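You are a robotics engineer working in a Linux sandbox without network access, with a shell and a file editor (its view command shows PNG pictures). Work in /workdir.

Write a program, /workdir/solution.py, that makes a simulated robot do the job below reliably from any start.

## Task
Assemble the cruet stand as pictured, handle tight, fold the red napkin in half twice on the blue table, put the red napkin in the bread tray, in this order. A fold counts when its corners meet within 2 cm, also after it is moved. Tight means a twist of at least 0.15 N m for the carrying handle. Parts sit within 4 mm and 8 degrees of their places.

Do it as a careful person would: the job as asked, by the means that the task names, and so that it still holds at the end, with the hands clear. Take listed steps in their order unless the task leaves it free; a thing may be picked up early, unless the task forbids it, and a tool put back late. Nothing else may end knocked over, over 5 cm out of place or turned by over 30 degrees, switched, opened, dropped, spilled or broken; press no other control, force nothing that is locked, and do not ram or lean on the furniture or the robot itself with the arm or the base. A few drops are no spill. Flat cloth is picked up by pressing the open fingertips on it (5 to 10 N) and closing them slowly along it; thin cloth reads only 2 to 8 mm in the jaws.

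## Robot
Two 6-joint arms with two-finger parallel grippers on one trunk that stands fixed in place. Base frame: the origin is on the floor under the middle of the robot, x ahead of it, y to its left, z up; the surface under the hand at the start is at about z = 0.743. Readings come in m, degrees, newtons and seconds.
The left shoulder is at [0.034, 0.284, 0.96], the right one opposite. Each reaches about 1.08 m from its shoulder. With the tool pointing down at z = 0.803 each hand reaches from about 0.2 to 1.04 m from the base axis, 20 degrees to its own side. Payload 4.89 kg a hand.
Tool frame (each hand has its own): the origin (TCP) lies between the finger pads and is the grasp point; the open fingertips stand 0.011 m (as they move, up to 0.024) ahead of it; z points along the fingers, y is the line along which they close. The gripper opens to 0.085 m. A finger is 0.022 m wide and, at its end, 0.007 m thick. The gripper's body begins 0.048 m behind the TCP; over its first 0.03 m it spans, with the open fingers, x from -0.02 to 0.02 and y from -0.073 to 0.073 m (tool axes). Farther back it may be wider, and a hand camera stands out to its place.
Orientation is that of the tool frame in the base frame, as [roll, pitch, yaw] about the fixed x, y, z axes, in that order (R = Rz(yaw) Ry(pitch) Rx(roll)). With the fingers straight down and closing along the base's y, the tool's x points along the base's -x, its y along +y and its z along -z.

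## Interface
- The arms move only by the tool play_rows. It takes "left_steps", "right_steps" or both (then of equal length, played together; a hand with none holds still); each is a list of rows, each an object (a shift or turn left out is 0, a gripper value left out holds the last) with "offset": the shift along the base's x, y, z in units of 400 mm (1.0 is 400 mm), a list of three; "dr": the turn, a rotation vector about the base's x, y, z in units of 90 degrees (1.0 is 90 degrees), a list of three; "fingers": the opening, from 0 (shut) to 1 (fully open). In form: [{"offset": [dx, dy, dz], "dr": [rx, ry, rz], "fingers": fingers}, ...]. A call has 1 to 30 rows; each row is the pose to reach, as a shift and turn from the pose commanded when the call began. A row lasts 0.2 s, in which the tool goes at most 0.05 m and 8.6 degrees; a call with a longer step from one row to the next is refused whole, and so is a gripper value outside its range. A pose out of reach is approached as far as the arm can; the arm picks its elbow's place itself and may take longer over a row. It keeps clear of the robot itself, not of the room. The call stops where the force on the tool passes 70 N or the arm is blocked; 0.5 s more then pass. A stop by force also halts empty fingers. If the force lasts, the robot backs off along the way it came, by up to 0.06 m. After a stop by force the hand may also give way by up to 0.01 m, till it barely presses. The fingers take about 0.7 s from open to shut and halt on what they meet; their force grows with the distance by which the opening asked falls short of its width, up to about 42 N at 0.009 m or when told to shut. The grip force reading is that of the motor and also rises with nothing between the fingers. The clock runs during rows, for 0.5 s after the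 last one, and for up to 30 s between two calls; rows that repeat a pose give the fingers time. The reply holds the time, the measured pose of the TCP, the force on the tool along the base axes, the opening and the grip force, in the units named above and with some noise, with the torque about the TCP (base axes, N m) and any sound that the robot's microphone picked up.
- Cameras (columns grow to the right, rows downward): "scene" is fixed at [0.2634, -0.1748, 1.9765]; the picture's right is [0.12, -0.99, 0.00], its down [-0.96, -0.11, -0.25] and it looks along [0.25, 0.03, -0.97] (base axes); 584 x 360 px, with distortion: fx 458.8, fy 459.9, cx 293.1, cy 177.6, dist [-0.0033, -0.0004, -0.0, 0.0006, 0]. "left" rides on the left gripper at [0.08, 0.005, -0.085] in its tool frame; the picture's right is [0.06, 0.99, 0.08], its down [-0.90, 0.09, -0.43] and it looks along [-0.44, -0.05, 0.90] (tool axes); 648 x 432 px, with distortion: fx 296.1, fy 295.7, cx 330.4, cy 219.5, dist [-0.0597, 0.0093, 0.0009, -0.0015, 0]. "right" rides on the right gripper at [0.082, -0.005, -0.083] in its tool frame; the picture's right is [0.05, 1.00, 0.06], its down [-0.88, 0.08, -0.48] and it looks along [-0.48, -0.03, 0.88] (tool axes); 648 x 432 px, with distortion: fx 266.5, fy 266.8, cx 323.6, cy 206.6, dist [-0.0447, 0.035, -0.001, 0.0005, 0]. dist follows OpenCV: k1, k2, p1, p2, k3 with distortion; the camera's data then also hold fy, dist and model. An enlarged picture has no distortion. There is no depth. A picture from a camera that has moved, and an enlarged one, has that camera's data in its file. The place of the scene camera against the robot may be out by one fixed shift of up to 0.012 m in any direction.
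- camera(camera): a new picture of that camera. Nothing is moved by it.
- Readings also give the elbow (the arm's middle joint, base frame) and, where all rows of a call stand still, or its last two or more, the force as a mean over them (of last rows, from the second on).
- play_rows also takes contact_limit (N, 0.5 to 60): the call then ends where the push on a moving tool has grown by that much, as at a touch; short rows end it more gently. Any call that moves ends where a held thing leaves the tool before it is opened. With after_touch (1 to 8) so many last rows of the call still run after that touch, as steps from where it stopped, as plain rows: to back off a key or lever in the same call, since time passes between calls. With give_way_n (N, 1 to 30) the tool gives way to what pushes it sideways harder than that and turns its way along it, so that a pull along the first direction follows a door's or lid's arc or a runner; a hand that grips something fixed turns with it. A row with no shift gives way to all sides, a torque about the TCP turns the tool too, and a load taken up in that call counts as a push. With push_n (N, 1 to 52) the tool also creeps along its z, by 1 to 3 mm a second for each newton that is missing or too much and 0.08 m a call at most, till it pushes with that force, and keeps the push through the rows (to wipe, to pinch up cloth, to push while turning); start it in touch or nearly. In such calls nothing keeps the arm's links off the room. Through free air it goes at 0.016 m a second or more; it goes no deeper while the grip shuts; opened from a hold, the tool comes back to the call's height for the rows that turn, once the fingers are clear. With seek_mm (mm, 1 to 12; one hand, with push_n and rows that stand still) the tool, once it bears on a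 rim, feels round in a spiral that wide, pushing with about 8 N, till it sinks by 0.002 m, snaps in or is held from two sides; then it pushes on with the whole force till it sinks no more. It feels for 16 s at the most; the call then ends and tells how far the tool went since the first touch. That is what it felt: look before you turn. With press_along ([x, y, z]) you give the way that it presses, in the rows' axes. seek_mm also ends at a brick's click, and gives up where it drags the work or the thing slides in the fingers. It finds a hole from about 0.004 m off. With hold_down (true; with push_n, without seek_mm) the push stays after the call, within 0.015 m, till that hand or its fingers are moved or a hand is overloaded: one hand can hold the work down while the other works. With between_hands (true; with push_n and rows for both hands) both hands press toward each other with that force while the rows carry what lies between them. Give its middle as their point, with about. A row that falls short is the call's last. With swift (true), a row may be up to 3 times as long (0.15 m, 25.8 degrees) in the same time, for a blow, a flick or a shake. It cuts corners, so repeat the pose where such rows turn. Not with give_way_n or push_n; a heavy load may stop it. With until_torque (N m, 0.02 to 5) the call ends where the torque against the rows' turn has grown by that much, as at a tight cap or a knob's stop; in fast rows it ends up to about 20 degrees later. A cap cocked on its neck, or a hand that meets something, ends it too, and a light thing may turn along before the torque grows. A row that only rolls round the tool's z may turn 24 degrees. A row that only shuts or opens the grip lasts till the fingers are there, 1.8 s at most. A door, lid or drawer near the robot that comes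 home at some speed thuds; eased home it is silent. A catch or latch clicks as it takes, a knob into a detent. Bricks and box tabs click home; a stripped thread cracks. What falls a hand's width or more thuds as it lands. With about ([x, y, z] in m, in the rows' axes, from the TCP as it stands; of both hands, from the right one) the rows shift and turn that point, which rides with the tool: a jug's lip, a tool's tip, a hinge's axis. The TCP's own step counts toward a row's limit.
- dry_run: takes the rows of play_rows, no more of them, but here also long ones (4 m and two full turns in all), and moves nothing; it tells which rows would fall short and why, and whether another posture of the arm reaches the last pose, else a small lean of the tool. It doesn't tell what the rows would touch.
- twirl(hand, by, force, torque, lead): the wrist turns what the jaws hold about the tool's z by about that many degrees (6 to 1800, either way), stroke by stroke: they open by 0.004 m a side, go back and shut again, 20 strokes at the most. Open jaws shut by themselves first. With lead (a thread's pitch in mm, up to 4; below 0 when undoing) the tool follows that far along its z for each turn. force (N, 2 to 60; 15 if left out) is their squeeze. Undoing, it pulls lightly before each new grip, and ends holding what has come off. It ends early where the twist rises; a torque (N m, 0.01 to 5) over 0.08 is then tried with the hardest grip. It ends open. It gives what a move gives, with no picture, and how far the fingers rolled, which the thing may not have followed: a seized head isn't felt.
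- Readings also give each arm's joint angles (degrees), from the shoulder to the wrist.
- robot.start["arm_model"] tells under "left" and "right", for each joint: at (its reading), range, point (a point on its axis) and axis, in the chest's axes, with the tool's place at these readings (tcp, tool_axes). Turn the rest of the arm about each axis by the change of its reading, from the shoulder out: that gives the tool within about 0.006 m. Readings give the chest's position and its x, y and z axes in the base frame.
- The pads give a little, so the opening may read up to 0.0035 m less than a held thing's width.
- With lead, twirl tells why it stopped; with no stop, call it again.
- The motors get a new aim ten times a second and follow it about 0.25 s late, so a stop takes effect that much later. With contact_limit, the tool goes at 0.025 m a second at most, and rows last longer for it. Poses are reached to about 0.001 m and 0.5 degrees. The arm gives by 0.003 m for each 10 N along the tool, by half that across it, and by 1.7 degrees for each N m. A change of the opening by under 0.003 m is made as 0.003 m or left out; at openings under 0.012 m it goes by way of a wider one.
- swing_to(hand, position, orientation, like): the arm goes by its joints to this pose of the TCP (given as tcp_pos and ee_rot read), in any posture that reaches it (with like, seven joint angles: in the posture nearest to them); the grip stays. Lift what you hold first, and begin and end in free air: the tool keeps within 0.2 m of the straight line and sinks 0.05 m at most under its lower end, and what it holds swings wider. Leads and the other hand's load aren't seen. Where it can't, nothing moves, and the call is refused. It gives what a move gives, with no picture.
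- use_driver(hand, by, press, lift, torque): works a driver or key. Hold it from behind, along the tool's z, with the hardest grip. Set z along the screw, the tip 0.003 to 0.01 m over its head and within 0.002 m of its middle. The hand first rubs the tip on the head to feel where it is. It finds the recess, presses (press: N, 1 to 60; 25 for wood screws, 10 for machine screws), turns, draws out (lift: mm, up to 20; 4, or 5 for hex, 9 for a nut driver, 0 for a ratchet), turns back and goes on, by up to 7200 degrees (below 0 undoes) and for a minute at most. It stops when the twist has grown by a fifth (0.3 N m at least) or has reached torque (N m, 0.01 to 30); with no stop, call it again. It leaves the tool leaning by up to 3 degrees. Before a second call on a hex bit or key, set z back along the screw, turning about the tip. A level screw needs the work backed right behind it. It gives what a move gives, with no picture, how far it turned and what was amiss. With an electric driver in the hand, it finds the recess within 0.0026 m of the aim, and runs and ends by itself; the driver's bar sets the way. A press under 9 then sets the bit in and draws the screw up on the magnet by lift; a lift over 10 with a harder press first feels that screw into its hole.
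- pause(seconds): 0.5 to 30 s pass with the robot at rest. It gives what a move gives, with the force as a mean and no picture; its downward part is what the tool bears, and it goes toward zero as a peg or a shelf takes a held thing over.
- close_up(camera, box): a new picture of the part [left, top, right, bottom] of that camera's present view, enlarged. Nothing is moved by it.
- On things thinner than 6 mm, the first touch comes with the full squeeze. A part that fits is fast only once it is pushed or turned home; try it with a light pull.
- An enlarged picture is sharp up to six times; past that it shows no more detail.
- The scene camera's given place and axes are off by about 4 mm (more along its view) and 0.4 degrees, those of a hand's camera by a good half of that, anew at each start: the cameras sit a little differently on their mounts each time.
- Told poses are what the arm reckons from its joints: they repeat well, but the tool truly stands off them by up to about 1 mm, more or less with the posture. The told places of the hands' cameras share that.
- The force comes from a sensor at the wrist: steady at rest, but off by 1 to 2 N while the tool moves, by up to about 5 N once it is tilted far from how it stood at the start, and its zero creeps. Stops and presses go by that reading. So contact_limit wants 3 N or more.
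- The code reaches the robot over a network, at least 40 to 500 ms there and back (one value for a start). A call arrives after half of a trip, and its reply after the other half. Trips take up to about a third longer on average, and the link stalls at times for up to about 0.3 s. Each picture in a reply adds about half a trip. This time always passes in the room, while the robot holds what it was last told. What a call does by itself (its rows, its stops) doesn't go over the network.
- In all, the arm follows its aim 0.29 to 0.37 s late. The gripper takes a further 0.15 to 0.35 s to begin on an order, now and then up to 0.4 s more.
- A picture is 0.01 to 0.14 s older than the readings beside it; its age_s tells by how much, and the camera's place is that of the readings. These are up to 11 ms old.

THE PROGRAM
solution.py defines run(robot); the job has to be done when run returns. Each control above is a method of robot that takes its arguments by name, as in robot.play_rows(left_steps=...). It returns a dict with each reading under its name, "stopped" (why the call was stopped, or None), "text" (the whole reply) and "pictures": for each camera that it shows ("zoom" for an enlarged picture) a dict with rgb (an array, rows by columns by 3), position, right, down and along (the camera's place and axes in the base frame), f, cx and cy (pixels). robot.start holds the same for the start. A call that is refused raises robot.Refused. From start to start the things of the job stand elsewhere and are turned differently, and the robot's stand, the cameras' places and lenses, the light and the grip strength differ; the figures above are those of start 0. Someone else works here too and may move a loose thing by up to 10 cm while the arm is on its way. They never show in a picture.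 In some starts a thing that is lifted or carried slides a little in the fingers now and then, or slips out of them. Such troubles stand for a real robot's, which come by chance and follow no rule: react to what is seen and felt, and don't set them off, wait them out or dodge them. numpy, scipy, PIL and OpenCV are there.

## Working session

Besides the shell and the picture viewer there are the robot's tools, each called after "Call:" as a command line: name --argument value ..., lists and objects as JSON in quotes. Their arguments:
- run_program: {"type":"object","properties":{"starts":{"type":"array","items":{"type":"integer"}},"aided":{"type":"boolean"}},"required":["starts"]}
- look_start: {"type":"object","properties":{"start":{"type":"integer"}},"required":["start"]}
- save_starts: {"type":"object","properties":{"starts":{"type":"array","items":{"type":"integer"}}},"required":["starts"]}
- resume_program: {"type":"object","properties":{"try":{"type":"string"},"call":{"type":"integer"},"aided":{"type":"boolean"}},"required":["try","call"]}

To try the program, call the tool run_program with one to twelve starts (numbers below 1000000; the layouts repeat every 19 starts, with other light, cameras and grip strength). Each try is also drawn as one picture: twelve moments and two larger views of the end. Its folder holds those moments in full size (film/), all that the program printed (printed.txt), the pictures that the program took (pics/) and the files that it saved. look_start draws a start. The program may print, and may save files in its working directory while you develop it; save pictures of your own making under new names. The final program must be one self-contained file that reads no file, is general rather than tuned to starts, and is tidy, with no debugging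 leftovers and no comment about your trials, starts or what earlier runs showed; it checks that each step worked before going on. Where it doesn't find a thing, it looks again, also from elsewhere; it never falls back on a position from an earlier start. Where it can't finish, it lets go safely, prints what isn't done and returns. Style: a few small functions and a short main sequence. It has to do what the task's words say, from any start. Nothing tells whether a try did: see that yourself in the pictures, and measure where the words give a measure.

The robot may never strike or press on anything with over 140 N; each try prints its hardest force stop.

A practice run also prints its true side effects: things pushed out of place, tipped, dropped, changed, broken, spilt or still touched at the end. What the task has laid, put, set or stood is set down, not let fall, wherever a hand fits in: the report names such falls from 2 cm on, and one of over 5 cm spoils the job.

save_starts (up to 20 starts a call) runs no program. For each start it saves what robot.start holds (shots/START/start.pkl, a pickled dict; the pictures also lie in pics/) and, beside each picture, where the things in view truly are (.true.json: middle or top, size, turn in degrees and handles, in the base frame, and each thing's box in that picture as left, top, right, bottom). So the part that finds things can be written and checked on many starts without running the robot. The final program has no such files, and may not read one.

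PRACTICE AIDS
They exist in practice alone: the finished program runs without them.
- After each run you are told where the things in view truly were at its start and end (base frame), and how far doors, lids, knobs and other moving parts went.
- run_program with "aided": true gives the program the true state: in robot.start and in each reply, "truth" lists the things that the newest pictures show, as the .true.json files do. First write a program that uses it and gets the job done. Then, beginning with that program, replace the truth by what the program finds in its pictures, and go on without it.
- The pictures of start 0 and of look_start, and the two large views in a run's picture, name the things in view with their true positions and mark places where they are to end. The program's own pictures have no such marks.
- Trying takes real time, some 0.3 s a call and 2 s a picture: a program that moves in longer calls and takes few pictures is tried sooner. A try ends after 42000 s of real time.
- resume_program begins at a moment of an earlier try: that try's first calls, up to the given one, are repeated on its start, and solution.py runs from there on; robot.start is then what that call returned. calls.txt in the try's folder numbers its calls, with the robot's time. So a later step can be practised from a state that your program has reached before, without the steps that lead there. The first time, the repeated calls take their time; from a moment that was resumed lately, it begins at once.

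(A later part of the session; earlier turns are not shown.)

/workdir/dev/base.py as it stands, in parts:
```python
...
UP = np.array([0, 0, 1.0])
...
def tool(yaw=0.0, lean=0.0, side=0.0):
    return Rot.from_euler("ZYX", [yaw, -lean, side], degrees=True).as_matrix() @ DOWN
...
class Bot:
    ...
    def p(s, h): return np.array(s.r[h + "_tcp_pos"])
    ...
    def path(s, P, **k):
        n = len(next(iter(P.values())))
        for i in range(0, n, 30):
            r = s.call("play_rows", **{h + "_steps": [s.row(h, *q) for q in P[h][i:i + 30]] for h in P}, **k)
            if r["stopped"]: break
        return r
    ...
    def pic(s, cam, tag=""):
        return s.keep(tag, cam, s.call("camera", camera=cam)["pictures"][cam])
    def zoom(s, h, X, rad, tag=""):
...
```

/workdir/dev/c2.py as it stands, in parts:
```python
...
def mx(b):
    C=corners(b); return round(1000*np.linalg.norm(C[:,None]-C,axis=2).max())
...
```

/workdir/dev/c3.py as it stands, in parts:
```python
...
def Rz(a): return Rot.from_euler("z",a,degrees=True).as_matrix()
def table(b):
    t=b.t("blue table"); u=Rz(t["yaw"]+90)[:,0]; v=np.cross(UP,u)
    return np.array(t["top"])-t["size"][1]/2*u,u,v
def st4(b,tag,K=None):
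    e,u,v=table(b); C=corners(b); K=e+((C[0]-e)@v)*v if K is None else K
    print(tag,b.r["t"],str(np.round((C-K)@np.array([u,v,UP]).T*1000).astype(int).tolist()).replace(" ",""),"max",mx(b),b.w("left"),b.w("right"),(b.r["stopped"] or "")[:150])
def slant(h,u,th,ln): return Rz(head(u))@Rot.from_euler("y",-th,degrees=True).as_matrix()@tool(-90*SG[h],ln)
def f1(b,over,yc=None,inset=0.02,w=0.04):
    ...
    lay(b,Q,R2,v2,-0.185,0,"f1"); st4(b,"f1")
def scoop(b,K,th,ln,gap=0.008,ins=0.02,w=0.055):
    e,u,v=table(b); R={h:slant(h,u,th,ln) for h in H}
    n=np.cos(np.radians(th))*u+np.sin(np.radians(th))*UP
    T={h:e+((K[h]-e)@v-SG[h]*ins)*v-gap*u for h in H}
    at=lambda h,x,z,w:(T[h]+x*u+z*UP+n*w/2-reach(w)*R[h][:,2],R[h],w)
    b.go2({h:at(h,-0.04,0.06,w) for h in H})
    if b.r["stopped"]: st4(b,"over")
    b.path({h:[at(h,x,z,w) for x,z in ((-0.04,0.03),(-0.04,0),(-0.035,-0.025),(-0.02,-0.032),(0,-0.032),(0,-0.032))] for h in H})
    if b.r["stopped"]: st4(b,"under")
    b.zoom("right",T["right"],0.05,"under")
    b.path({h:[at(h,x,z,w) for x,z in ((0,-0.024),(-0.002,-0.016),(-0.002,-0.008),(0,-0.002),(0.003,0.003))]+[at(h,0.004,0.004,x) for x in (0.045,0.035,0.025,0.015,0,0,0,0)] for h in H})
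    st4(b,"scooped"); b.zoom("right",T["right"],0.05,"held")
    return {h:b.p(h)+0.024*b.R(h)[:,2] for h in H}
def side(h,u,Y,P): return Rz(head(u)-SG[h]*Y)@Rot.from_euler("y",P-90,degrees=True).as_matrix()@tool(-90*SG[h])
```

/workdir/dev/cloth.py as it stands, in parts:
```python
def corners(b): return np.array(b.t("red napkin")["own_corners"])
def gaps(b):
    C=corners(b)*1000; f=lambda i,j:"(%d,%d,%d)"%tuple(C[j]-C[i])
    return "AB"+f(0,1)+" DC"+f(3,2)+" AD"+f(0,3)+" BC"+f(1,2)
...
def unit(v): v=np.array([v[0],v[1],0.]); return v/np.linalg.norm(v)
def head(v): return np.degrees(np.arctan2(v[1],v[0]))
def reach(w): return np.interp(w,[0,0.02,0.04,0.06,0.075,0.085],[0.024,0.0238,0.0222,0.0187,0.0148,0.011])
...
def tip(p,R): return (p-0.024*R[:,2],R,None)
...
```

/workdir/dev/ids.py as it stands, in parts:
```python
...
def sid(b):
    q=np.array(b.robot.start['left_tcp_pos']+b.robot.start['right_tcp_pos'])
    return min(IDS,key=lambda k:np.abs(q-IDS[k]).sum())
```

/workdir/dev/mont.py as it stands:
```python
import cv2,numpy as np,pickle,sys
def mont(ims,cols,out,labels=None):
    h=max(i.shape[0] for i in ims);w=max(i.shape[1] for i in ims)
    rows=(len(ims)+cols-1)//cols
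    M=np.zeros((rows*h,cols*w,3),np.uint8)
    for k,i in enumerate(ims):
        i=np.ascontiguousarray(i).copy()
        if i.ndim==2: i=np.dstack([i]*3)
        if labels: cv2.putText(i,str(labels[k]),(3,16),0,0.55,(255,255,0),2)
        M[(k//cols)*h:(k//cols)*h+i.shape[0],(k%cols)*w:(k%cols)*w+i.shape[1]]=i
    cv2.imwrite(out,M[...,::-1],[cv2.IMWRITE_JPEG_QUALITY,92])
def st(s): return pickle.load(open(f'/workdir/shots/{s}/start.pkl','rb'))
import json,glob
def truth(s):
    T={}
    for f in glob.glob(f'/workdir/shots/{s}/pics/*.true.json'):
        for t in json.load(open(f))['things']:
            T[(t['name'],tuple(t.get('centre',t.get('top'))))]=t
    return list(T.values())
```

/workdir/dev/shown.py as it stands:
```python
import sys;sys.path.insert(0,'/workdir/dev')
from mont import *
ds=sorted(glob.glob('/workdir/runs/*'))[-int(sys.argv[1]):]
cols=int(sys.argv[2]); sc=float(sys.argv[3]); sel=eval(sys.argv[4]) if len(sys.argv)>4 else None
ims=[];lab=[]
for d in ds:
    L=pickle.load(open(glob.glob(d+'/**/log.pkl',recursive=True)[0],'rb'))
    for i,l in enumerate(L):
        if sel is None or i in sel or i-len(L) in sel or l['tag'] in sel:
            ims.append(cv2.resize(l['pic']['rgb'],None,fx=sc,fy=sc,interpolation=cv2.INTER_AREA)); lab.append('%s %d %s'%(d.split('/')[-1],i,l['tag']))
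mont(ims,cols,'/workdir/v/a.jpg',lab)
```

Call:
run_program --starts '[7]' --aided true

```text
start 7: the program ran to its end; ended at 51 s after 248 calls; force stops 0; side effects: none; picture: runs/021_start7/film.png
truly, at the start (base frame, m): cruet stand middle [0.879, 0.213, 0.77], turned -95.0 degrees; oil cruet middle [0.639, 0.426, 0.802], turned 56.0 degrees; vinegar cruet middle [0.648, 0.195, 0.802], turned -62.0 degrees; salt pot middle [0.686, 0.3, 0.779], turned 144.0 degrees; paprika pot middle [0.71, 0.382, 0.779], turned 122.0 degrees; cork stopper middle [0.809, 0.386, 0.762], turned -115.0 degrees; cork stopper middle [0.77, 0.244, 0.762], turned 107.0 degrees; carrying handle middle [0.859, 0.344, 0.819], turned -97.0 degrees; red napkin middle [0.798, -0.083, 0.75], its own corners [[0.628, 0.081, 0.75], [0.635, -0.242, 0.75], [0.959, -0.241, 0.75], [0.951, 0.082, 0.75]], 100% lying open; blue table top [0.879, -0.045, 0.75], turned -91.0 degrees; bread tray inside top [0.845, -0.403, 0.755], turned -75.0 degrees
truly, at the end (base frame, m): cruet stand middle [0.879, 0.213, 0.77], turned -95.0 degrees; oil cruet middle [0.639, 0.426, 0.802], turned 56.0 degrees; vinegar cruet middle [0.648, 0.195, 0.802], turned -62.0 degrees; salt pot middle [0.686, 0.3, 0.779], turned 144.0 degrees; paprika pot middle [0.71, 0.382, 0.779], turned 122.0 degrees; cork stopper middle [0.809, 0.386, 0.762], turned -115.0 degrees; cork stopper middle [0.77, 0.244, 0.762], turned 107.0 degrees; carrying handle middle [0.859, 0.344, 0.819], turned -97.0 degrees; red napkin middle [0.798, -0.083, 0.75], its own corners [[0.628, 0.081, 0.75], [0.635, -0.242, 0.75], [0.959, -0.241, 0.75], [0.951, 0.082, 0.75]], 100% lying open; blue table top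 [0.879, -0.045, 0.75], turned -91.0 degrees; bread tray inside top [0.845, -0.403, 0.755], turned -75.0 degrees
[1.0, -4.4, 0.0, 131.9, 147.5, 60.7, -143.9] [1.0, -4.4, 0.0, 131.8, 147.3, 60.5, -144.0]
0.365 0.08 b10 b08   .   .   . | b06 b05   .   .   . | b02 b01   .   .   .
0.365 -0.02 b08 b07 b05   .   . | b06 b04 b02   .   . | b02 b01   .   .   .
0.365 -0.08 b10 b10 b08 b06 j04 | b07 b07 b05 b03   . | b02 b01   .   .   .
0.365 -0.14 b13 b12 b11 b08 j11 | b11 b10 b09 b05 j08 | b07 b06 b04 b01 j05
0.365 -0.21 b16 b15 b14 j13 j15 | b15 b14 b12 j11 j14 | b13 b12 b10 j08 j12
0.43 0.08   .   .   .   .   . |   .   .   .   .   . |   .   .   .   .   .
0.43 -0.02   .   .   .   .   . |   .   .   .   .   . |   .   .   .   .   .
0.43 -0.08 b03   .   .   . j02 | b02   .   .   .   . |   .   .   .   .   .
0.43 -0.14 b08 b07 b04 j03 j09 | b05 b04 b01   . j06 |   .   .   .   . j04
0.43 -0.21 b10 b08 j06 j10 j13 | b07 b05 j02 j08 j12 | b04 b02   . j05 j10
L (0.79, -0.34) o10   .   .   . |   .   .   .   . |   .   .   . j02 | j03 j02 j03 j04
L (0.7, -0.41) o24 o20   .   . | o25 o22 o14   . | o25 o22 o17   . | o26 o22 o19 o16
L (0.6, -0.44) o18 o18 o21 o20 | o21 o23 o23 o22 | o26 o26 o25 o23 | o29 o28 o27 o26
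L (0.37, 0.14) b10 b09 b08 j05 | b06 b06 b05 j01 |   .   .   .   . |   .   .   .   .
L (0.37, 0.06) b04 b03 b02   . |   .   .   .   . |   .   .   .   . |   .   .   .   .
L (0.43, -0.08) b01   .   .   . |   .   .   .   . |   .   .   .   . |   .   .   .   .
```

```bash
cd /workdir; python - <<'E'
s=open('dev/c3.py').read()
i=s.index('def scoop'); j=s.index('def side')
s=s[:i]+s[j:]
s+='''
def route(b,P,step=0.02,**k):
    cur={h:(b.p(h),b.R(h)) for h in P}; out={h:[] for h in P}
    for i in range(len(P[next(iter(P))])):
        rv={h:Rot.from_matrix(P[h][i][1]@cur[h][1].T).as_rotvec() for h in P}
        n=max(max(1,int(np.ceil(np.linalg.norm(P[h][i][0]-cur[h][0])/step)),int(np.ceil(np.degrees(np.linalg.norm(rv[h]))/7))) for h in P)
        for h in P:
            out[h]+=[(cur[h][0]+(P[h][i][0]-cur[h][0])*t,Rot.from_rotvec(rv[h]*t).as_matrix()@cur[h][1],P[h][i][2]) for t in np.arange(1,n+1)/n]; cur[h]=P[h][i][:2]
    r=b.path(out,**k); err=max(np.linalg.norm(b.p(h)-cur[h][0]) for h in P)
    if r["stopped"] or err>0.004: print("ROUTE",r["t"],round(err,3),r["stopped"],[l[:200] for l in r["text"].split("\\n") if "short" in l])
def ft(b,h): return b.p(h)+0.024*b.R(h)[:,2]
def scoop(b,K,Y,P,gap=0.015,ins=0.025,w=0.06,tag=""):
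    e,u,v=table(b); R={h:side(h,u,Y,P) for h in H}
    n={h:R[h][:,1]*np.sign(R[h][2,1]) for h in H}
    T={h:e+((K[h]-e)@v-SG[h]*ins)*v-gap*u for h in H}
    at=lambda h,o,z,w:(T[h]+o*unit(-R[h][:,2])+z*UP+n[h]*w/2-reach(w)*R[h][:,2],R[h],w)
    route(b,{h:[at(h,0.05,0.04,w)] for h in H},0.04)
    route(b,{h:[at(h,o,z,w) for o,z in ((0.045,-0.03),(0,-0.034),(0,-0.034))] for h in H})
    route(b,{h:[at(h,0,0.002,w)]+[at(h,0,0.003,x) for x in (0.05,0.04,0.03,0.02,0,0,0,0)] for h in H},0.008)
    st4(b,tag+"scooped",ft(b,"right")); b.zoom("right",T["right"],0.07,tag+"held")
    return {h:ft(b,h) for h in H},R
def letgo(b,up=0.5):
    n={h:b.R(h)[:,1]*np.sign(b.R(h)[2,1]) for h in H}
    route(b,{h:[(b.p(h)+n[h]*x,b.R(h),0.022) for x in (0,0,0.003,0.008,0.01)]+[(b.p(h)+0.01*n[h]+x*unit(-b.R(h)[:,2])+z*UP,b.R(h),None) for x,z in ((0.03,0.03*up),(0.05,0.06))] for h in H},0.01)
def look(b,tag):
    z0=b.t("blue table")["top"][2]; c=np.array(b.t("red napkin")["centre"])
    route(b,{"left":[(c+[-0.1,0.3,0.25],tool(-90,20),None)],"right":[(c+[0,0.03,0.2],tool(90,-10),0.085)]},0.04)
    b.zoom("right",c,0.15,tag); print(tag,"MAX",mx(b),b.t("red napkin")["lies_open"])
def f2(b,Y,P,roll,l0):
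    e,u,v=table(b); k=corners(b)[:2].mean(0); K={"right":k,"left":k+0.16*v}
    route(b,{h:[(np.array([0.52,k[1]+0.08+0.16*SG[h],e[2]+0.22]),side(h,u,Y,60),0.055)] for h in H},0.04)
    G,R=scoop(b,K,Y,P); off=corners(b)[:2].mean(0)-G["right"]; off=k-G["right"]
    Rh={h:slant(h,u,*roll) if roll else R[h] for h in H}
    G0={h:e+((G[h]-e)@v)*v for h in H}
    at=lambda h,x,z,R:tip(G0[h]+x*u+z*UP,R[h])
    route(b,{h:[at(h,0,0.03,R),at(h,0.08,0.2,Rh),at(h,0.08,0.33,Rh),at(h,-0.02,0.33,Rh),at(h,-0.02,0.305-l0,Rh)] for h in H}); st4(b,"hang")
    b.zoom("scene",b.t("red napkin")["centre"],0.2,"hang")
    route(b,{h:[at(h,0.07,0.29-l0,Rh),at(h,0.16,0.19-l0,Rh)] for h in H},0.012); st4(b,"half")
    b.pic("right","half")
    ov=-(corners(b)[2:].mean(0)-e)@u-0.7*(corners(b)[2:,2].mean()-e[2])
    if ov>0.036: route(b,{h:[at(h,0.16+ov-0.032,0.19-l0,Rh)] for h in H},0.01); st4(b,"trim")
    k2=corners(b)[2:].mean(0); d=(k2-k)*[1,1,0]
    route(b,{h:[tip(G[h]+d+0.1*u+0.125*UP,Rh[h]),tip(G[h]+d+0.01*u+0.03*UP,R[h]),tip(G[h]+d+0.008*UP,R[h])] for h in H},0.012); st4(b,"laid")
    letgo(b); st4(b,"let")
def carry(b,Y,P,roll):
    e,u,v=table(b); k=corners(b).mean(0); K={"right":k,"left":k+0.16*v}
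    route(b,{h:[(np.array([0.5,k[1]+0.08+0.16*SG[h],e[2]+0.2]),side(h,u,Y,60),0.055)] for h in H},0.04)
    G,R=scoop(b,K,Y,P,tag="t "); W=np.linalg.norm(G["left"]-G["right"])/2
    t=b.t("bread tray inside"); c=np.r_[t["top"][:2],e[2]]; u2=Rz(t["yaw"]+90)[:,0]; v2=np.cross(UP,u2)
    Rh={h:slant(h,u,*roll) if roll else R[h] for h in H}; Rt={h:Rz(head(u2)-head(u))@Rh[h] for h in H}; Re={h:side(h,u2,Y,55) for h in H}
    at=lambda h,x,z,R:tip(c+x*u2+SG[h]*W*v2+z*UP,R[h])
    route(b,{h:[tip(G[h]+0.01*u+0.03*UP,R[h]),tip(G[h]+0.1*u+0.21*UP,Rh[h]),at(h,0.08,0.21,Rt),at(h,0.075,0.16,Rt)] for h in H}); st4(b,"t hang",ft(b,"right"))
    route(b,{h:[at(h,0.0,0.115,Rt),at(h,-0.05,0.05,Re),at(h,-0.063,0.02,Re)] for h in H},0.012); st4(b,"t laid",ft(b,"right"))
    letgo(b,0.6); st4(b,"t let",c)
'''
open('dev/c3.py','w').write(s)
E
cat > dev/e10.py <<'E'
def cs(b,tag):
    if b.r["stopped"]: print(tag,gaps(b),b.r["stopped"])
V={2:(0.032,72,44,None,0.05),5:(0.032,70,42,(20,52),0.05),9:(0.036,65,35,(20,52),0.06),12:(0.032,70,40,None,0.04)}
def main(b):
    ov,Y,P,roll,l0=V[sid(b)]; print(V[sid(b)])
    f1(b,ov); f2(b,Y,P,roll,l0); look(b,"fold"); carry(b,Y,P,roll); look(b,"tray")
E
cat dev/base.py dev/ids.py dev/cloth.py dev/c2.py dev/c3.py dev/e10.py > solution.py; python -c "import solution"
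```

```text
(no output)
```

Call:
run_program --starts '[2,5,9,12]' --aided true

```text
start 2: the program crashed; ended at 81 s after 31 calls; force stops 1, the hardest at 99 N; side effects: none; picture: runs/022_start2/film.png
truly, at the start (base frame, m): cruet stand middle [0.687, 0.37, 0.769], turned -83.0 degrees; oil cruet middle [0.705, 0.52, 0.798], turned 128.0 degrees; vinegar cruet middle [0.489, 0.51, 0.798], turned 34.0 degrees; salt pot middle [0.565, 0.426, 0.776], turned -132.0 degrees; paprika pot middle [0.548, 0.283, 0.776], turned 109.0 degrees; cork stopper middle [0.488, 0.265, 0.761], turned 48.0 degrees; cork stopper middle [0.562, 0.523, 0.761], turned 104.0 degrees; carrying handle middle [0.631, 0.531, 0.814], turned -127.0 degrees; red napkin middle [0.599, 0.043, 0.75], its own corners [[0.414, 0.189, 0.75], [0.454, -0.131, 0.75], [0.775, -0.097, 0.75], [0.735, 0.223, 0.75]], 100% lying open; blue table top [0.686, 0.08, 0.749], turned -87.0 degrees; bread tray inside top [0.628, -0.26, 0.754], turned -73.0 degrees; bread tray middle [0.628, -0.26, 0.762], turned -73.0 degrees
truly, at the end (base frame, m): cruet stand middle [0.687, 0.37, 0.769], turned -83.0 degrees; oil cruet middle [0.705, 0.52, 0.798], turned 128.0 degrees; vinegar cruet middle [0.489, 0.51, 0.798], turned 34.0 degrees; salt pot middle [0.565, 0.426, 0.776], turned -132.0 degrees; paprika pot middle [0.548, 0.283, 0.776], turned 109.0 degrees; cork stopper middle [0.488, 0.265, 0.761], turned 48.0 degrees; cork stopper middle [0.562, 0.523, 0.761], turned 104.0 degrees; carrying handle middle [0.631, 0.531, 0.814], turned -127.0 degrees; red napkin middle [0.615, 0.042, 0.754], its own corners [[0.579, -0.03, 0.756], [0.585, -0.036, 0.758], [0.6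, -0.04, 0.75], [0.583, -0.036, 0.75]], 25% lying open; blue table top [0.686, 0.08, 0.749], turned -87.0 degrees; bread tray inside top [0.628, -0.26, 0.754], turned -73.0 degrees; bread tray middle [0.628, -0.26, 0.762], turned -73.0 degrees
w 3 (right hand): the force on the tool passed its limit at 99 N (the readings are from after the stop); the commanded pose is now the measured one []
hang 42.1 [[-25,0,23],[-16,-5,27],[290,-13,2],[285,-6,1]] max 316 0.002 0.0025 stopped in row 3 (right hand): the force on the tool passed its limit at 99 N (the readings are from after the stop); the commanded pose is now the me
half 50.5 [[152,0,156],[161,-7,160],[193,-8,2],[189,0,1]] max 162 0.002 0.002 
laid 56.7 [[191,0,26],[200,-6,30],[205,-19,1],[189,-14,1]] max 34 0.002 0.002 
let 60.7 [[185,0,7],[191,-6,9],[205,-11,1],[189,-6,1]] max 24 0.022 0.022 
fold MAX 24 0.25
ROUTE 69.7 0.02 None ["left hand out of reach, approached as far as the arm can: row 6 (row 6: the arm would meet the robot's body; short by 0.02 m and 2.0 degrees)"]
ROUTE 70.7 0.099 None ["left hand out of reach, approached as far as the arm can: row 1 (row 1: the arm would meet the robot's body; short by 0.014 m and 0.0 degrees)"]
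t scooped 75.1 [[200,-19,3],[206,-25,5],[221,-30,-3],[204,-25,-3]] max 24 0.0 0.0 
Traceback (most recent call last):
  File "solution.py", line 84, in run
    try: main(b)
         ~~~~^^^
  File "solution.py", line 249, in main
    f1(b,ov); f2(b,Y,P,roll,l0); look(b,"fold"); carry(b,Y,P,roll); look(b,"tray")
                                                 ~~~~~^^^^^^^^^^^^
  File "solution.py", line 241, in carry
    route(b,{h:[tip(G[h]+0.01*u+0.03*UP,R[h]),tip(G[h]+0.1*u+0.21*UP,Rh[h]),at(h,0.08,0.21,Rt),at(h,0.075,0.16,Rt)] for h in H}); st4(b,"t hang",ft(b,"right"))
    ~~~~~^^^^^^^^^^^^^^^^^^^^^^^^^^^^^^^^^^^^^^^^^^^^^^^^^^^^^^^^^^^^^^^^^^^^^^^^^^^^^^^^^^^^^^^^^^^^^^^^^^^^^^^^^^^^^^^^^^^^^^^
  File "solution.py", line 198, in route
    r=b.path(out,**k); err=max(np.linalg.norm(b.p(h)-cur[h][0]) for h in P)
  File "solution.py", line 57, in path
    r = s.call("play_rows", **{h + "_steps": [s.row(h, *q) for q in P[h][i:i + 30]] for h in P}, **k)
  File "solution.py", line 33, in call
    r = getattr(s.robot, name)(**k); s.note(r); return r
Refused: row 1 steps farther than a row can; nothing moved

start 5: the program ran to its end; ended at 100 s after 35 calls; force stops 0; side effects: none; picture: runs/022_start5/film.png
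truly, at the start (base frame, m): cruet stand middle [0.75, 0.205, 0.767], turned -96.0 degrees; oil cruet middle [0.78, 0.426, 0.794], turned -137.0 degrees; vinegar cruet middle [0.63, 0.343, 0.794], turned 48.0 degrees; salt pot middle [0.553, 0.254, 0.774], turned -87.0 degrees; paprika pot middle [0.619, 0.266, 0.774], turned 90.0 degrees; cork stopper middle [0.628, 0.167, 0.76], turned 133.0 degrees; cork stopper middle [0.554, 0.151, 0.76], turned 64.0 degrees; carrying handle middle [0.73, 0.335, 0.808], turned -51.0 degrees; red napkin middle [0.632, -0.091, 0.75], its own corners [[0.447, 0.056, 0.75], [0.486, -0.265, 0.75], [0.808, -0.232, 0.75], [0.768, 0.089, 0.75]], 100% lying open; blue table top [0.746, -0.065, 0.749], turned -89.0 degrees; bread tray inside top [0.589, -0.397, 0.754], turned -87.0 degrees; bread tray middle [0.589, -0.397, 0.762], turned -87.0 degrees; red tape gun middle [0.617, 0.566, 0.778], turned 42.0 degrees
truly, at the end (base frame, m): cruet stand middle [0.75, 0.205, 0.767], turned -96.0 degrees; oil cruet middle [0.78, 0.426, 0.794], turned -137.0 degrees; vinegar cruet middle [0.63, 0.343, 0.794], turned 48.0 degrees; salt pot middle [0.553, 0.254, 0.774], turned -87.0 degrees; paprika pot middle [0.619, 0.266, 0.774], turned 90.0 degrees; cork stopper middle [0.628, 0.167, 0.76], turned 133.0 degrees; cork stopper middle [0.554, 0.151, 0.76], turned 64.0 degrees; carrying handle middle [0.73, 0.335, 0.808], turned -51.0 degrees; red napkin middle [0.58, -0.392, 0.76], its own corners [[0.58, -0.472, 0.76], [0.585, -0.467, 0.758], [0.56, -0.462, 0.768], [0.572, -0.468, 0.769]], 20% lying open; blue table top [0.746, -0.065, 0.749], turned -89.0 degrees; bread tray inside top [0.589, -0.397, 0.754], turned -87.0 degrees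; bread tray middle [0.589, -0.397, 0.762], turned -87.0 degrees
(0.032, 70, 42, (20, 52), 0.05)
f1 27.6 [[-31,0,-4],[-24,-2,2],[298,5,2],[290,10,1]] max 329 0.0449 0.0452 
ROUTE 42.0 0.008 None []
scooped 42.0 [[-9,-25,21],[-2,-28,23],[305,-28,-4],[302,-21,-5]] max 315 0.002 0.0023 
hang 48.9 [[-29,0,273],[-25,-7,267],[-11,-8,-46],[-16,9,-49]] max 322 0.0016 0.002 
half 54.1 [[152,0,159],[155,-7,153],[-15,-15,-47],[-21,0,-47]] max 269 0.0016 0.002 
trim 55.6 [[170,0,160],[174,-8,154],[-12,-13,-47],[-17,1,-47]] max 279 0.0016 0.002 
laid 60.6 [[-9,0,35],[-1,-3,37],[-15,-17,-46],[-18,-4,-46]] max 85 0.002 0.002 
ROUTE 65.7 0.006 None []
let 65.7 [[-20,0,2],[-12,-3,6],[-14,-8,-47],[-20,-1,-46]] max 53 0.0218 0.0218 
fold MAX 53 0.25
ROUTE 80.5 0.008 None []
t scooped 80.5 [[2,-24,20],[7,-27,24],[9,-1,-4],[4,5,-8]] max 45 0.0035 0.0059 
t hang 89.6 [[-1,-34,7],[11,-34,1],[2,-2,-8],[1,6,-7]] max 42 0.0027 0.0031 
ROUTE 93.0 0.078 None ['right hand out of reach, approached as far as the arm can: row 13 (row 13: joint 6 at its end (1 is at the shoulder); short by 0.009 m and 7.0 degrees)']
t laid 93.0 [[6,-31,14],[17,-29,11],[6,-3,-7],[2,5,-8]] max 42 0.0027 0.0031 
ROUTE 97.2 0.051 None ['right hand out of reach, approached as far as the arm can: row 9 (row 9: joint 6 at its end (1 is at the shoulder); short by 0.011 m and 1.0 degrees)']
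t let 97.2 [[-10,-75,11],[-5,-70,9],[-30,-64,19],[-18,-71,20]] max 27 0.0215 0.0218 
tray MAX 27 0.2

start 9: the program ran to its end; ended at 90 s after 35 calls; force stops 3, the hardest at 84 N; side effects: none; picture: runs/022_start9/film.png
truly, at the start (base frame, m): cruet stand middle [0.83, 0.075, 0.75], turned -95.0 degrees; oil cruet middle [0.664, 0.243, 0.777], turned -141.0 degrees; vinegar cruet middle [0.879, 0.33, 0.777], turned 54.0 degrees; salt pot middle [0.653, 0.345, 0.757], turned 57.0 degrees; paprika pot middle [0.633, 0.146, 0.757], turned 168.0 degrees; cork stopper middle [0.581, 0.061, 0.743], turned 173.0 degrees; cork stopper middle [0.627, 0.057, 0.743], turned -141.0 degrees; carrying handle middle [0.785, 0.281, 0.791], turned -88.0 degrees; red napkin middle [0.743, -0.179, 0.732], its own corners [[0.583, -0.005, 0.733], [0.571, -0.328, 0.733], [0.894, -0.346, 0.733], [0.906, -0.023, 0.733]], 100% lying open; blue table top [0.825, -0.15, 0.732], turned -93.0 degrees; bread tray inside top [0.755, -0.467, 0.737], turned -94.0 degrees; red tape gun middle [0.779, 0.474, 0.761], turned -4.0 degrees; bread tray middle [0.755, -0.467, 0.745], turned -94.0 degrees
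truly, at the end (base frame, m): cruet stand middle [0.83, 0.075, 0.75], turned -95.0 degrees; oil cruet middle [0.664, 0.243, 0.777], turned -141.0 degrees; vinegar cruet middle [0.879, 0.33, 0.777], turned 54.0 degrees; salt pot middle [0.653, 0.345, 0.757], turned 57.0 degrees; paprika pot middle [0.633, 0.146, 0.757], turned 168.0 degrees; cork stopper middle [0.581, 0.061, 0.743], turned 173.0 degrees; cork stopper middle [0.627, 0.057, 0.743], turned -141.0 degrees; carrying handle middle [0.785, 0.28, 0.791], turned -89.0 degrees; red napkin middle [0.662, -0.107, 0.734], its own corners [[0.493, -0.175, 0.726], [0.498, -0.18, 0.733], [0.821, -0.19, 0.734], [0.812, -0.185, 0.733]], 52% lying open; blue table top [0.825, -0.15, 0.732], turned -93.0 degrees; bread tray inside top [0.755, -0.467, 0.737], turned -94.0 degrees; cruet leaflet middle [1.022, 0.003, 0.855], turned -94.0 degrees; red tape gun middle [0.779, 0.474, 0.761], turned -4.0 degrees; bread tray middle [0.755, -0.467, 0.745], turned -94.0 degrees
it at 83 N (the readings are from after the stop); the commanded pose is now the measured one []
scooped 39.3 [[-25,-45,-1],[-19,-52,5],[304,-42,7],[295,-38,6]] max 329 0.052 0.07 stopped in row 6 (right hand): the force on the tool passed its limit at 83 N (the readings are from after the stop); the commanded pose is now the me
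ROUTE 40.9 0.245 stopped in row 4 (left hand): the force on the tool passed its limit at 84 N (the readings are from after the stop); the commanded pose is now the measured one []
hang 40.9 [[-34,0,10],[-26,-7,12],[296,2,2],[286,7,1]] max 329 0.0584 0.0652 stopped in row 4 (left hand): the force on the tool passed its limit at 84 N (the readings are from after the stop); the commanded pose is now the mea
half 49.5 [[-33,0,-6],[-27,-5,0],[296,3,2],[286,8,1]] max 328 0.0568 0.0648 
ROUTE 57.2 0.115 stopped in row 30 (left hand): the arm was blocked (forearm on something outside); the commanded pose is now the measured one []
laid 57.2 [[-33,0,-6],[-27,-5,0],[296,3,2],[286,8,1]] max 328 0.0568 0.0648 stopped in row 30 (left hand): the arm was blocked (forearm on something outside); the commanded pose is now the measured one
let 61.5 [[-33,0,-6],[-27,-5,0],[296,3,2],[286,8,1]] max 328 0.0216 0.0216 
fold MAX 328 0.52
ROUTE 73.9 0.022 stopped in row 7 (left hand): the force on the tool passed its limit at 76 N (the readings are from after the stop); the commanded pose is now the measured one []
t scooped 73.9 [[-17,-41,9],[-11,-47,10],[309,-43,-9],[300,-38,-10]] max 327 0.0608 0.0416 stopped in row 7 (left hand): the force on the tool passed its limit at 76 N (the readings are from after the stop); the commanded pose is now the mea
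ROUTE 82.3 0.096 None ['left hand out of reach, approached as far as the arm can: row 1 (row 1: joint 3 at its end (1 is at the shoulder); short by 0.008 m and 0.0 degrees)']
t hang 82.3 [[-313,249,-218],[-307,245,-211],[16,252,-210],[7,256,-211]] max 328 0.0643 0.0404 
ROUTE 83.8 0.199 None ['left hand out of reach, approached as far as the arm can: row 3 (row 3: joint 3 at its end (1 is at the shoulder); short by 0.011 m and 0.0 degrees)']
t laid 83.8 [[-303,267,-192],[-298,262,-185],[26,269,-184],[16,273,-185]] max 328 0.0643 0.0404 
ROUTE 86.0 0.079 None ['left hand out of reach, approached as far as the arm can: row 4 (row 4: joint 3 at its end (1 is at the shoulder); short by 0.007 m and 0.0 degrees)']
t let 86.0 [[-277,278,-6],[-272,273,1],[51,280,2],[42,285,1]] max 328 0.022 0.0224 
tray MAX 328 0.52

start 12: the program crashed; ended at 75 s after 31 calls; force stops 0; side effects: none; picture: runs/022_start12/film.png
truly, at the start (base frame, m): cruet stand middle [0.822, 0.183, 0.75], turned -82.0 degrees; oil cruet middle [0.666, 0.241, 0.777], turned 90.0 degrees; vinegar cruet middle [0.671, 0.356, 0.777], turned 29.0 degrees; salt pot middle [0.693, 0.165, 0.757], turned 68.0 degrees; paprika pot middle [0.779, 0.38, 0.757], turned 81.0 degrees; cork stopper middle [0.808, 0.284, 0.743], turned 171.0 degrees; cork stopper middle [0.733, 0.335, 0.743], turned 34.0 degrees; carrying handle middle [0.913, 0.337, 0.792], turned -107.0 degrees; red napkin middle [0.73, -0.146, 0.732], its own corners [[0.556, 0.014, 0.732], [0.571, -0.309, 0.732], [0.894, -0.3, 0.732], [0.879, 0.023, 0.732]], 100% lying open; blue table top [0.836, -0.12, 0.732], turned -91.0 degrees; bread tray inside top [0.659, -0.434, 0.737], turned -91.0 degrees; bread tray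 middle [0.659, -0.434, 0.745], turned -91.0 degrees; red tape gun middle [0.721, 0.554, 0.761], turned 1.0 degrees
truly, at the end (base frame, m): cruet stand middle [0.822, 0.183, 0.75], turned -82.0 degrees; oil cruet middle [0.666, 0.241, 0.777], turned 90.0 degrees; vinegar cruet middle [0.671, 0.356, 0.777], turned 29.0 degrees; salt pot middle [0.693, 0.165, 0.757], turned 68.0 degrees; paprika pot middle [0.779, 0.38, 0.757], turned 81.0 degrees; cork stopper middle [0.808, 0.284, 0.743], turned 171.0 degrees; cork stopper middle [0.733, 0.335, 0.743], turned 34.0 degrees; carrying handle middle [0.913, 0.337, 0.792], turned -107.0 degrees; red napkin middle [0.626, -0.06, 0.736], its own corners [[0.546, -0.133, 0.734], [0.551, -0.135, 0.736], [0.559, -0.151, 0.732], [0.547, -0.126, 0.732]], 28% lying open; blue table top [0.836, -0.12, 0.732], turned -91.0 degrees; bread tray inside top [0.659, -0.434, 0.737], turned -91.0 degrees; bread tray middle [0.659, -0.434, 0.745], turned -91.0 degrees
(0.032, 70, 40, None, 0.04)
f1 21.4 [[-30,0,-2],[-25,-4,0],[298,5,1],[292,14,0]] max 328 0.0448 0.0456 
ROUTE 34.5 0.007 None []
scooped 34.5 [[-9,-25,20],[-2,-28,22],[305,-27,-4],[303,-16,-5]] max 314 0.0019 0.0024 
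hang 41.3 [[-28,0,284],[-22,-4,286],[16,-7,0],[1,21,0]] max 289 0.0019 0.0019 
half 46.3 [[152,0,171],[158,-5,173],[16,-11,0],[6,12,1]] max 230 0.0019 0.0019 
laid 50.9 [[16,0,33],[22,-4,36],[20,-22,0],[10,1,1]] max 40 0.0019 0.0019 
ROUTE 56.1 0.006 None []
let 56.1 [[8,0,2],[13,-2,4],[21,-18,0],[9,7,0]] max 28 0.0216 0.0221 
fold MAX 28 0.28
ROUTE 70.6 0.006 None []
t scooped 70.6 [[21,-23,-2],[26,-25,0],[34,-41,-4],[22,-16,-4]] max 28 0.0 0.0 
ROUTE 71.9 0.448 stopped in row 3 (left hand): the held thing left the tool; the commanded pose is now the measured one []
t hang 71.9 [[10,-23,-31],[15,-25,-29],[24,-41,-33],[11,-16,-33]] max 28 0.0 0.0 stopped in row 3 (left hand): the held thing left the tool; the commanded pose is now the measured one
Traceback (most recent call last):
  File "solution.py", line 84, in run
    try: main(b)
         ~~~~^^^
  File "solution.py", line 249, in main
    f1(b,ov); f2(b,Y,P,roll,l0); look(b,"fold"); carry(b,Y,P,roll); look(b,"tray")
                                                 ~~~~~^^^^^^^^^^^^
  File "solution.py", line 242, in carry
    route(b,{h:[at(h,0.0,0.115,Rt),at(h,-0.05,0.05,Re),at(h,-0.063,0.02,Re)] for h in H},0.012); st4(b,"t laid",ft(b,"right"))
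    ~~~~~^^^^^^^^^^^^^^^^^^^^^^^^^^^^^^^^^^^^^^^^^^^^^^^^^^^^^^^^^^^^^^^^^^^^^^^^^^^^^^^^^^^^^^
  File "solution.py", line 198, in route
    r=b.path(out,**k); err=max(np.linalg.norm(b.p(h)-cur[h][0]) for h in P)
  File "solution.py", line 57, in path
    r = s.call("play_rows", **{h + "_steps": [s.row(h, *q) for q in P[h][i:i + 30]] for h in P}, **k)
  File "solution.py", line 33, in call
    r = getattr(s.robot, name)(**k); s.note(r); return r
Refused: row 1 steps farther than a row can; nothing moved
```

```bash
cd /workdir; python dev/shown.py 4 6 0.48 "['held','hang','half','fold','t held','tray']"; cut -c1-200 runs/022_start2/printed.txt | head -6;  cut -c1-200 runs/022_start9/printed.txt | head -5
```

```text
(0.032, 72, 44, None, 0.05)
f1 26.9 [[-32,0,-2],[-25,-5,1],[298,4,2],[289,9,1]] max 330 0.0447 0.0452 
ROUTE 37.0 0.004 None []
ROUTE 40.6 0.009 None []
scooped 40.6 [[-9,-22,22],[-1,-27,24],[312,-27,1],[308,-20,0]] max 322 0.004 0.0065 
ROUTE 42.1 0.248 stopped in row 3 (right hand): the force on the tool passed its limit at 99 N (the readings are from after the stop); the commanded pose is now the measured one []
(0.036, 65, 35, (20, 52), 0.06)
f1 27.6 [[-34,0,-6],[-27,-7,0],[296,3,2],[286,8,1]] max 329 0.0448 0.0452 
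ROUTE 39.3 0.026 stopped in row 6 (right hand): the force on the tool passed its limit at 83 N (the readings are from after the stop); the commanded pose is now the measured one []
scooped 39.3 [[-25,-45,-1],[-19,-52,5],[304,-42,7],[295,-38,6]] max 329 0.052 0.07 stopped in row 6 (right hand): the force on the tool passed its limit at 83 N (the readings are from after the stop);
ROUTE 40.9 0.245 stopped in row 4 (left hand): the force on the tool passed its limit at 84 N (the readings are from after the stop); the commanded pose is now the measured one []
```

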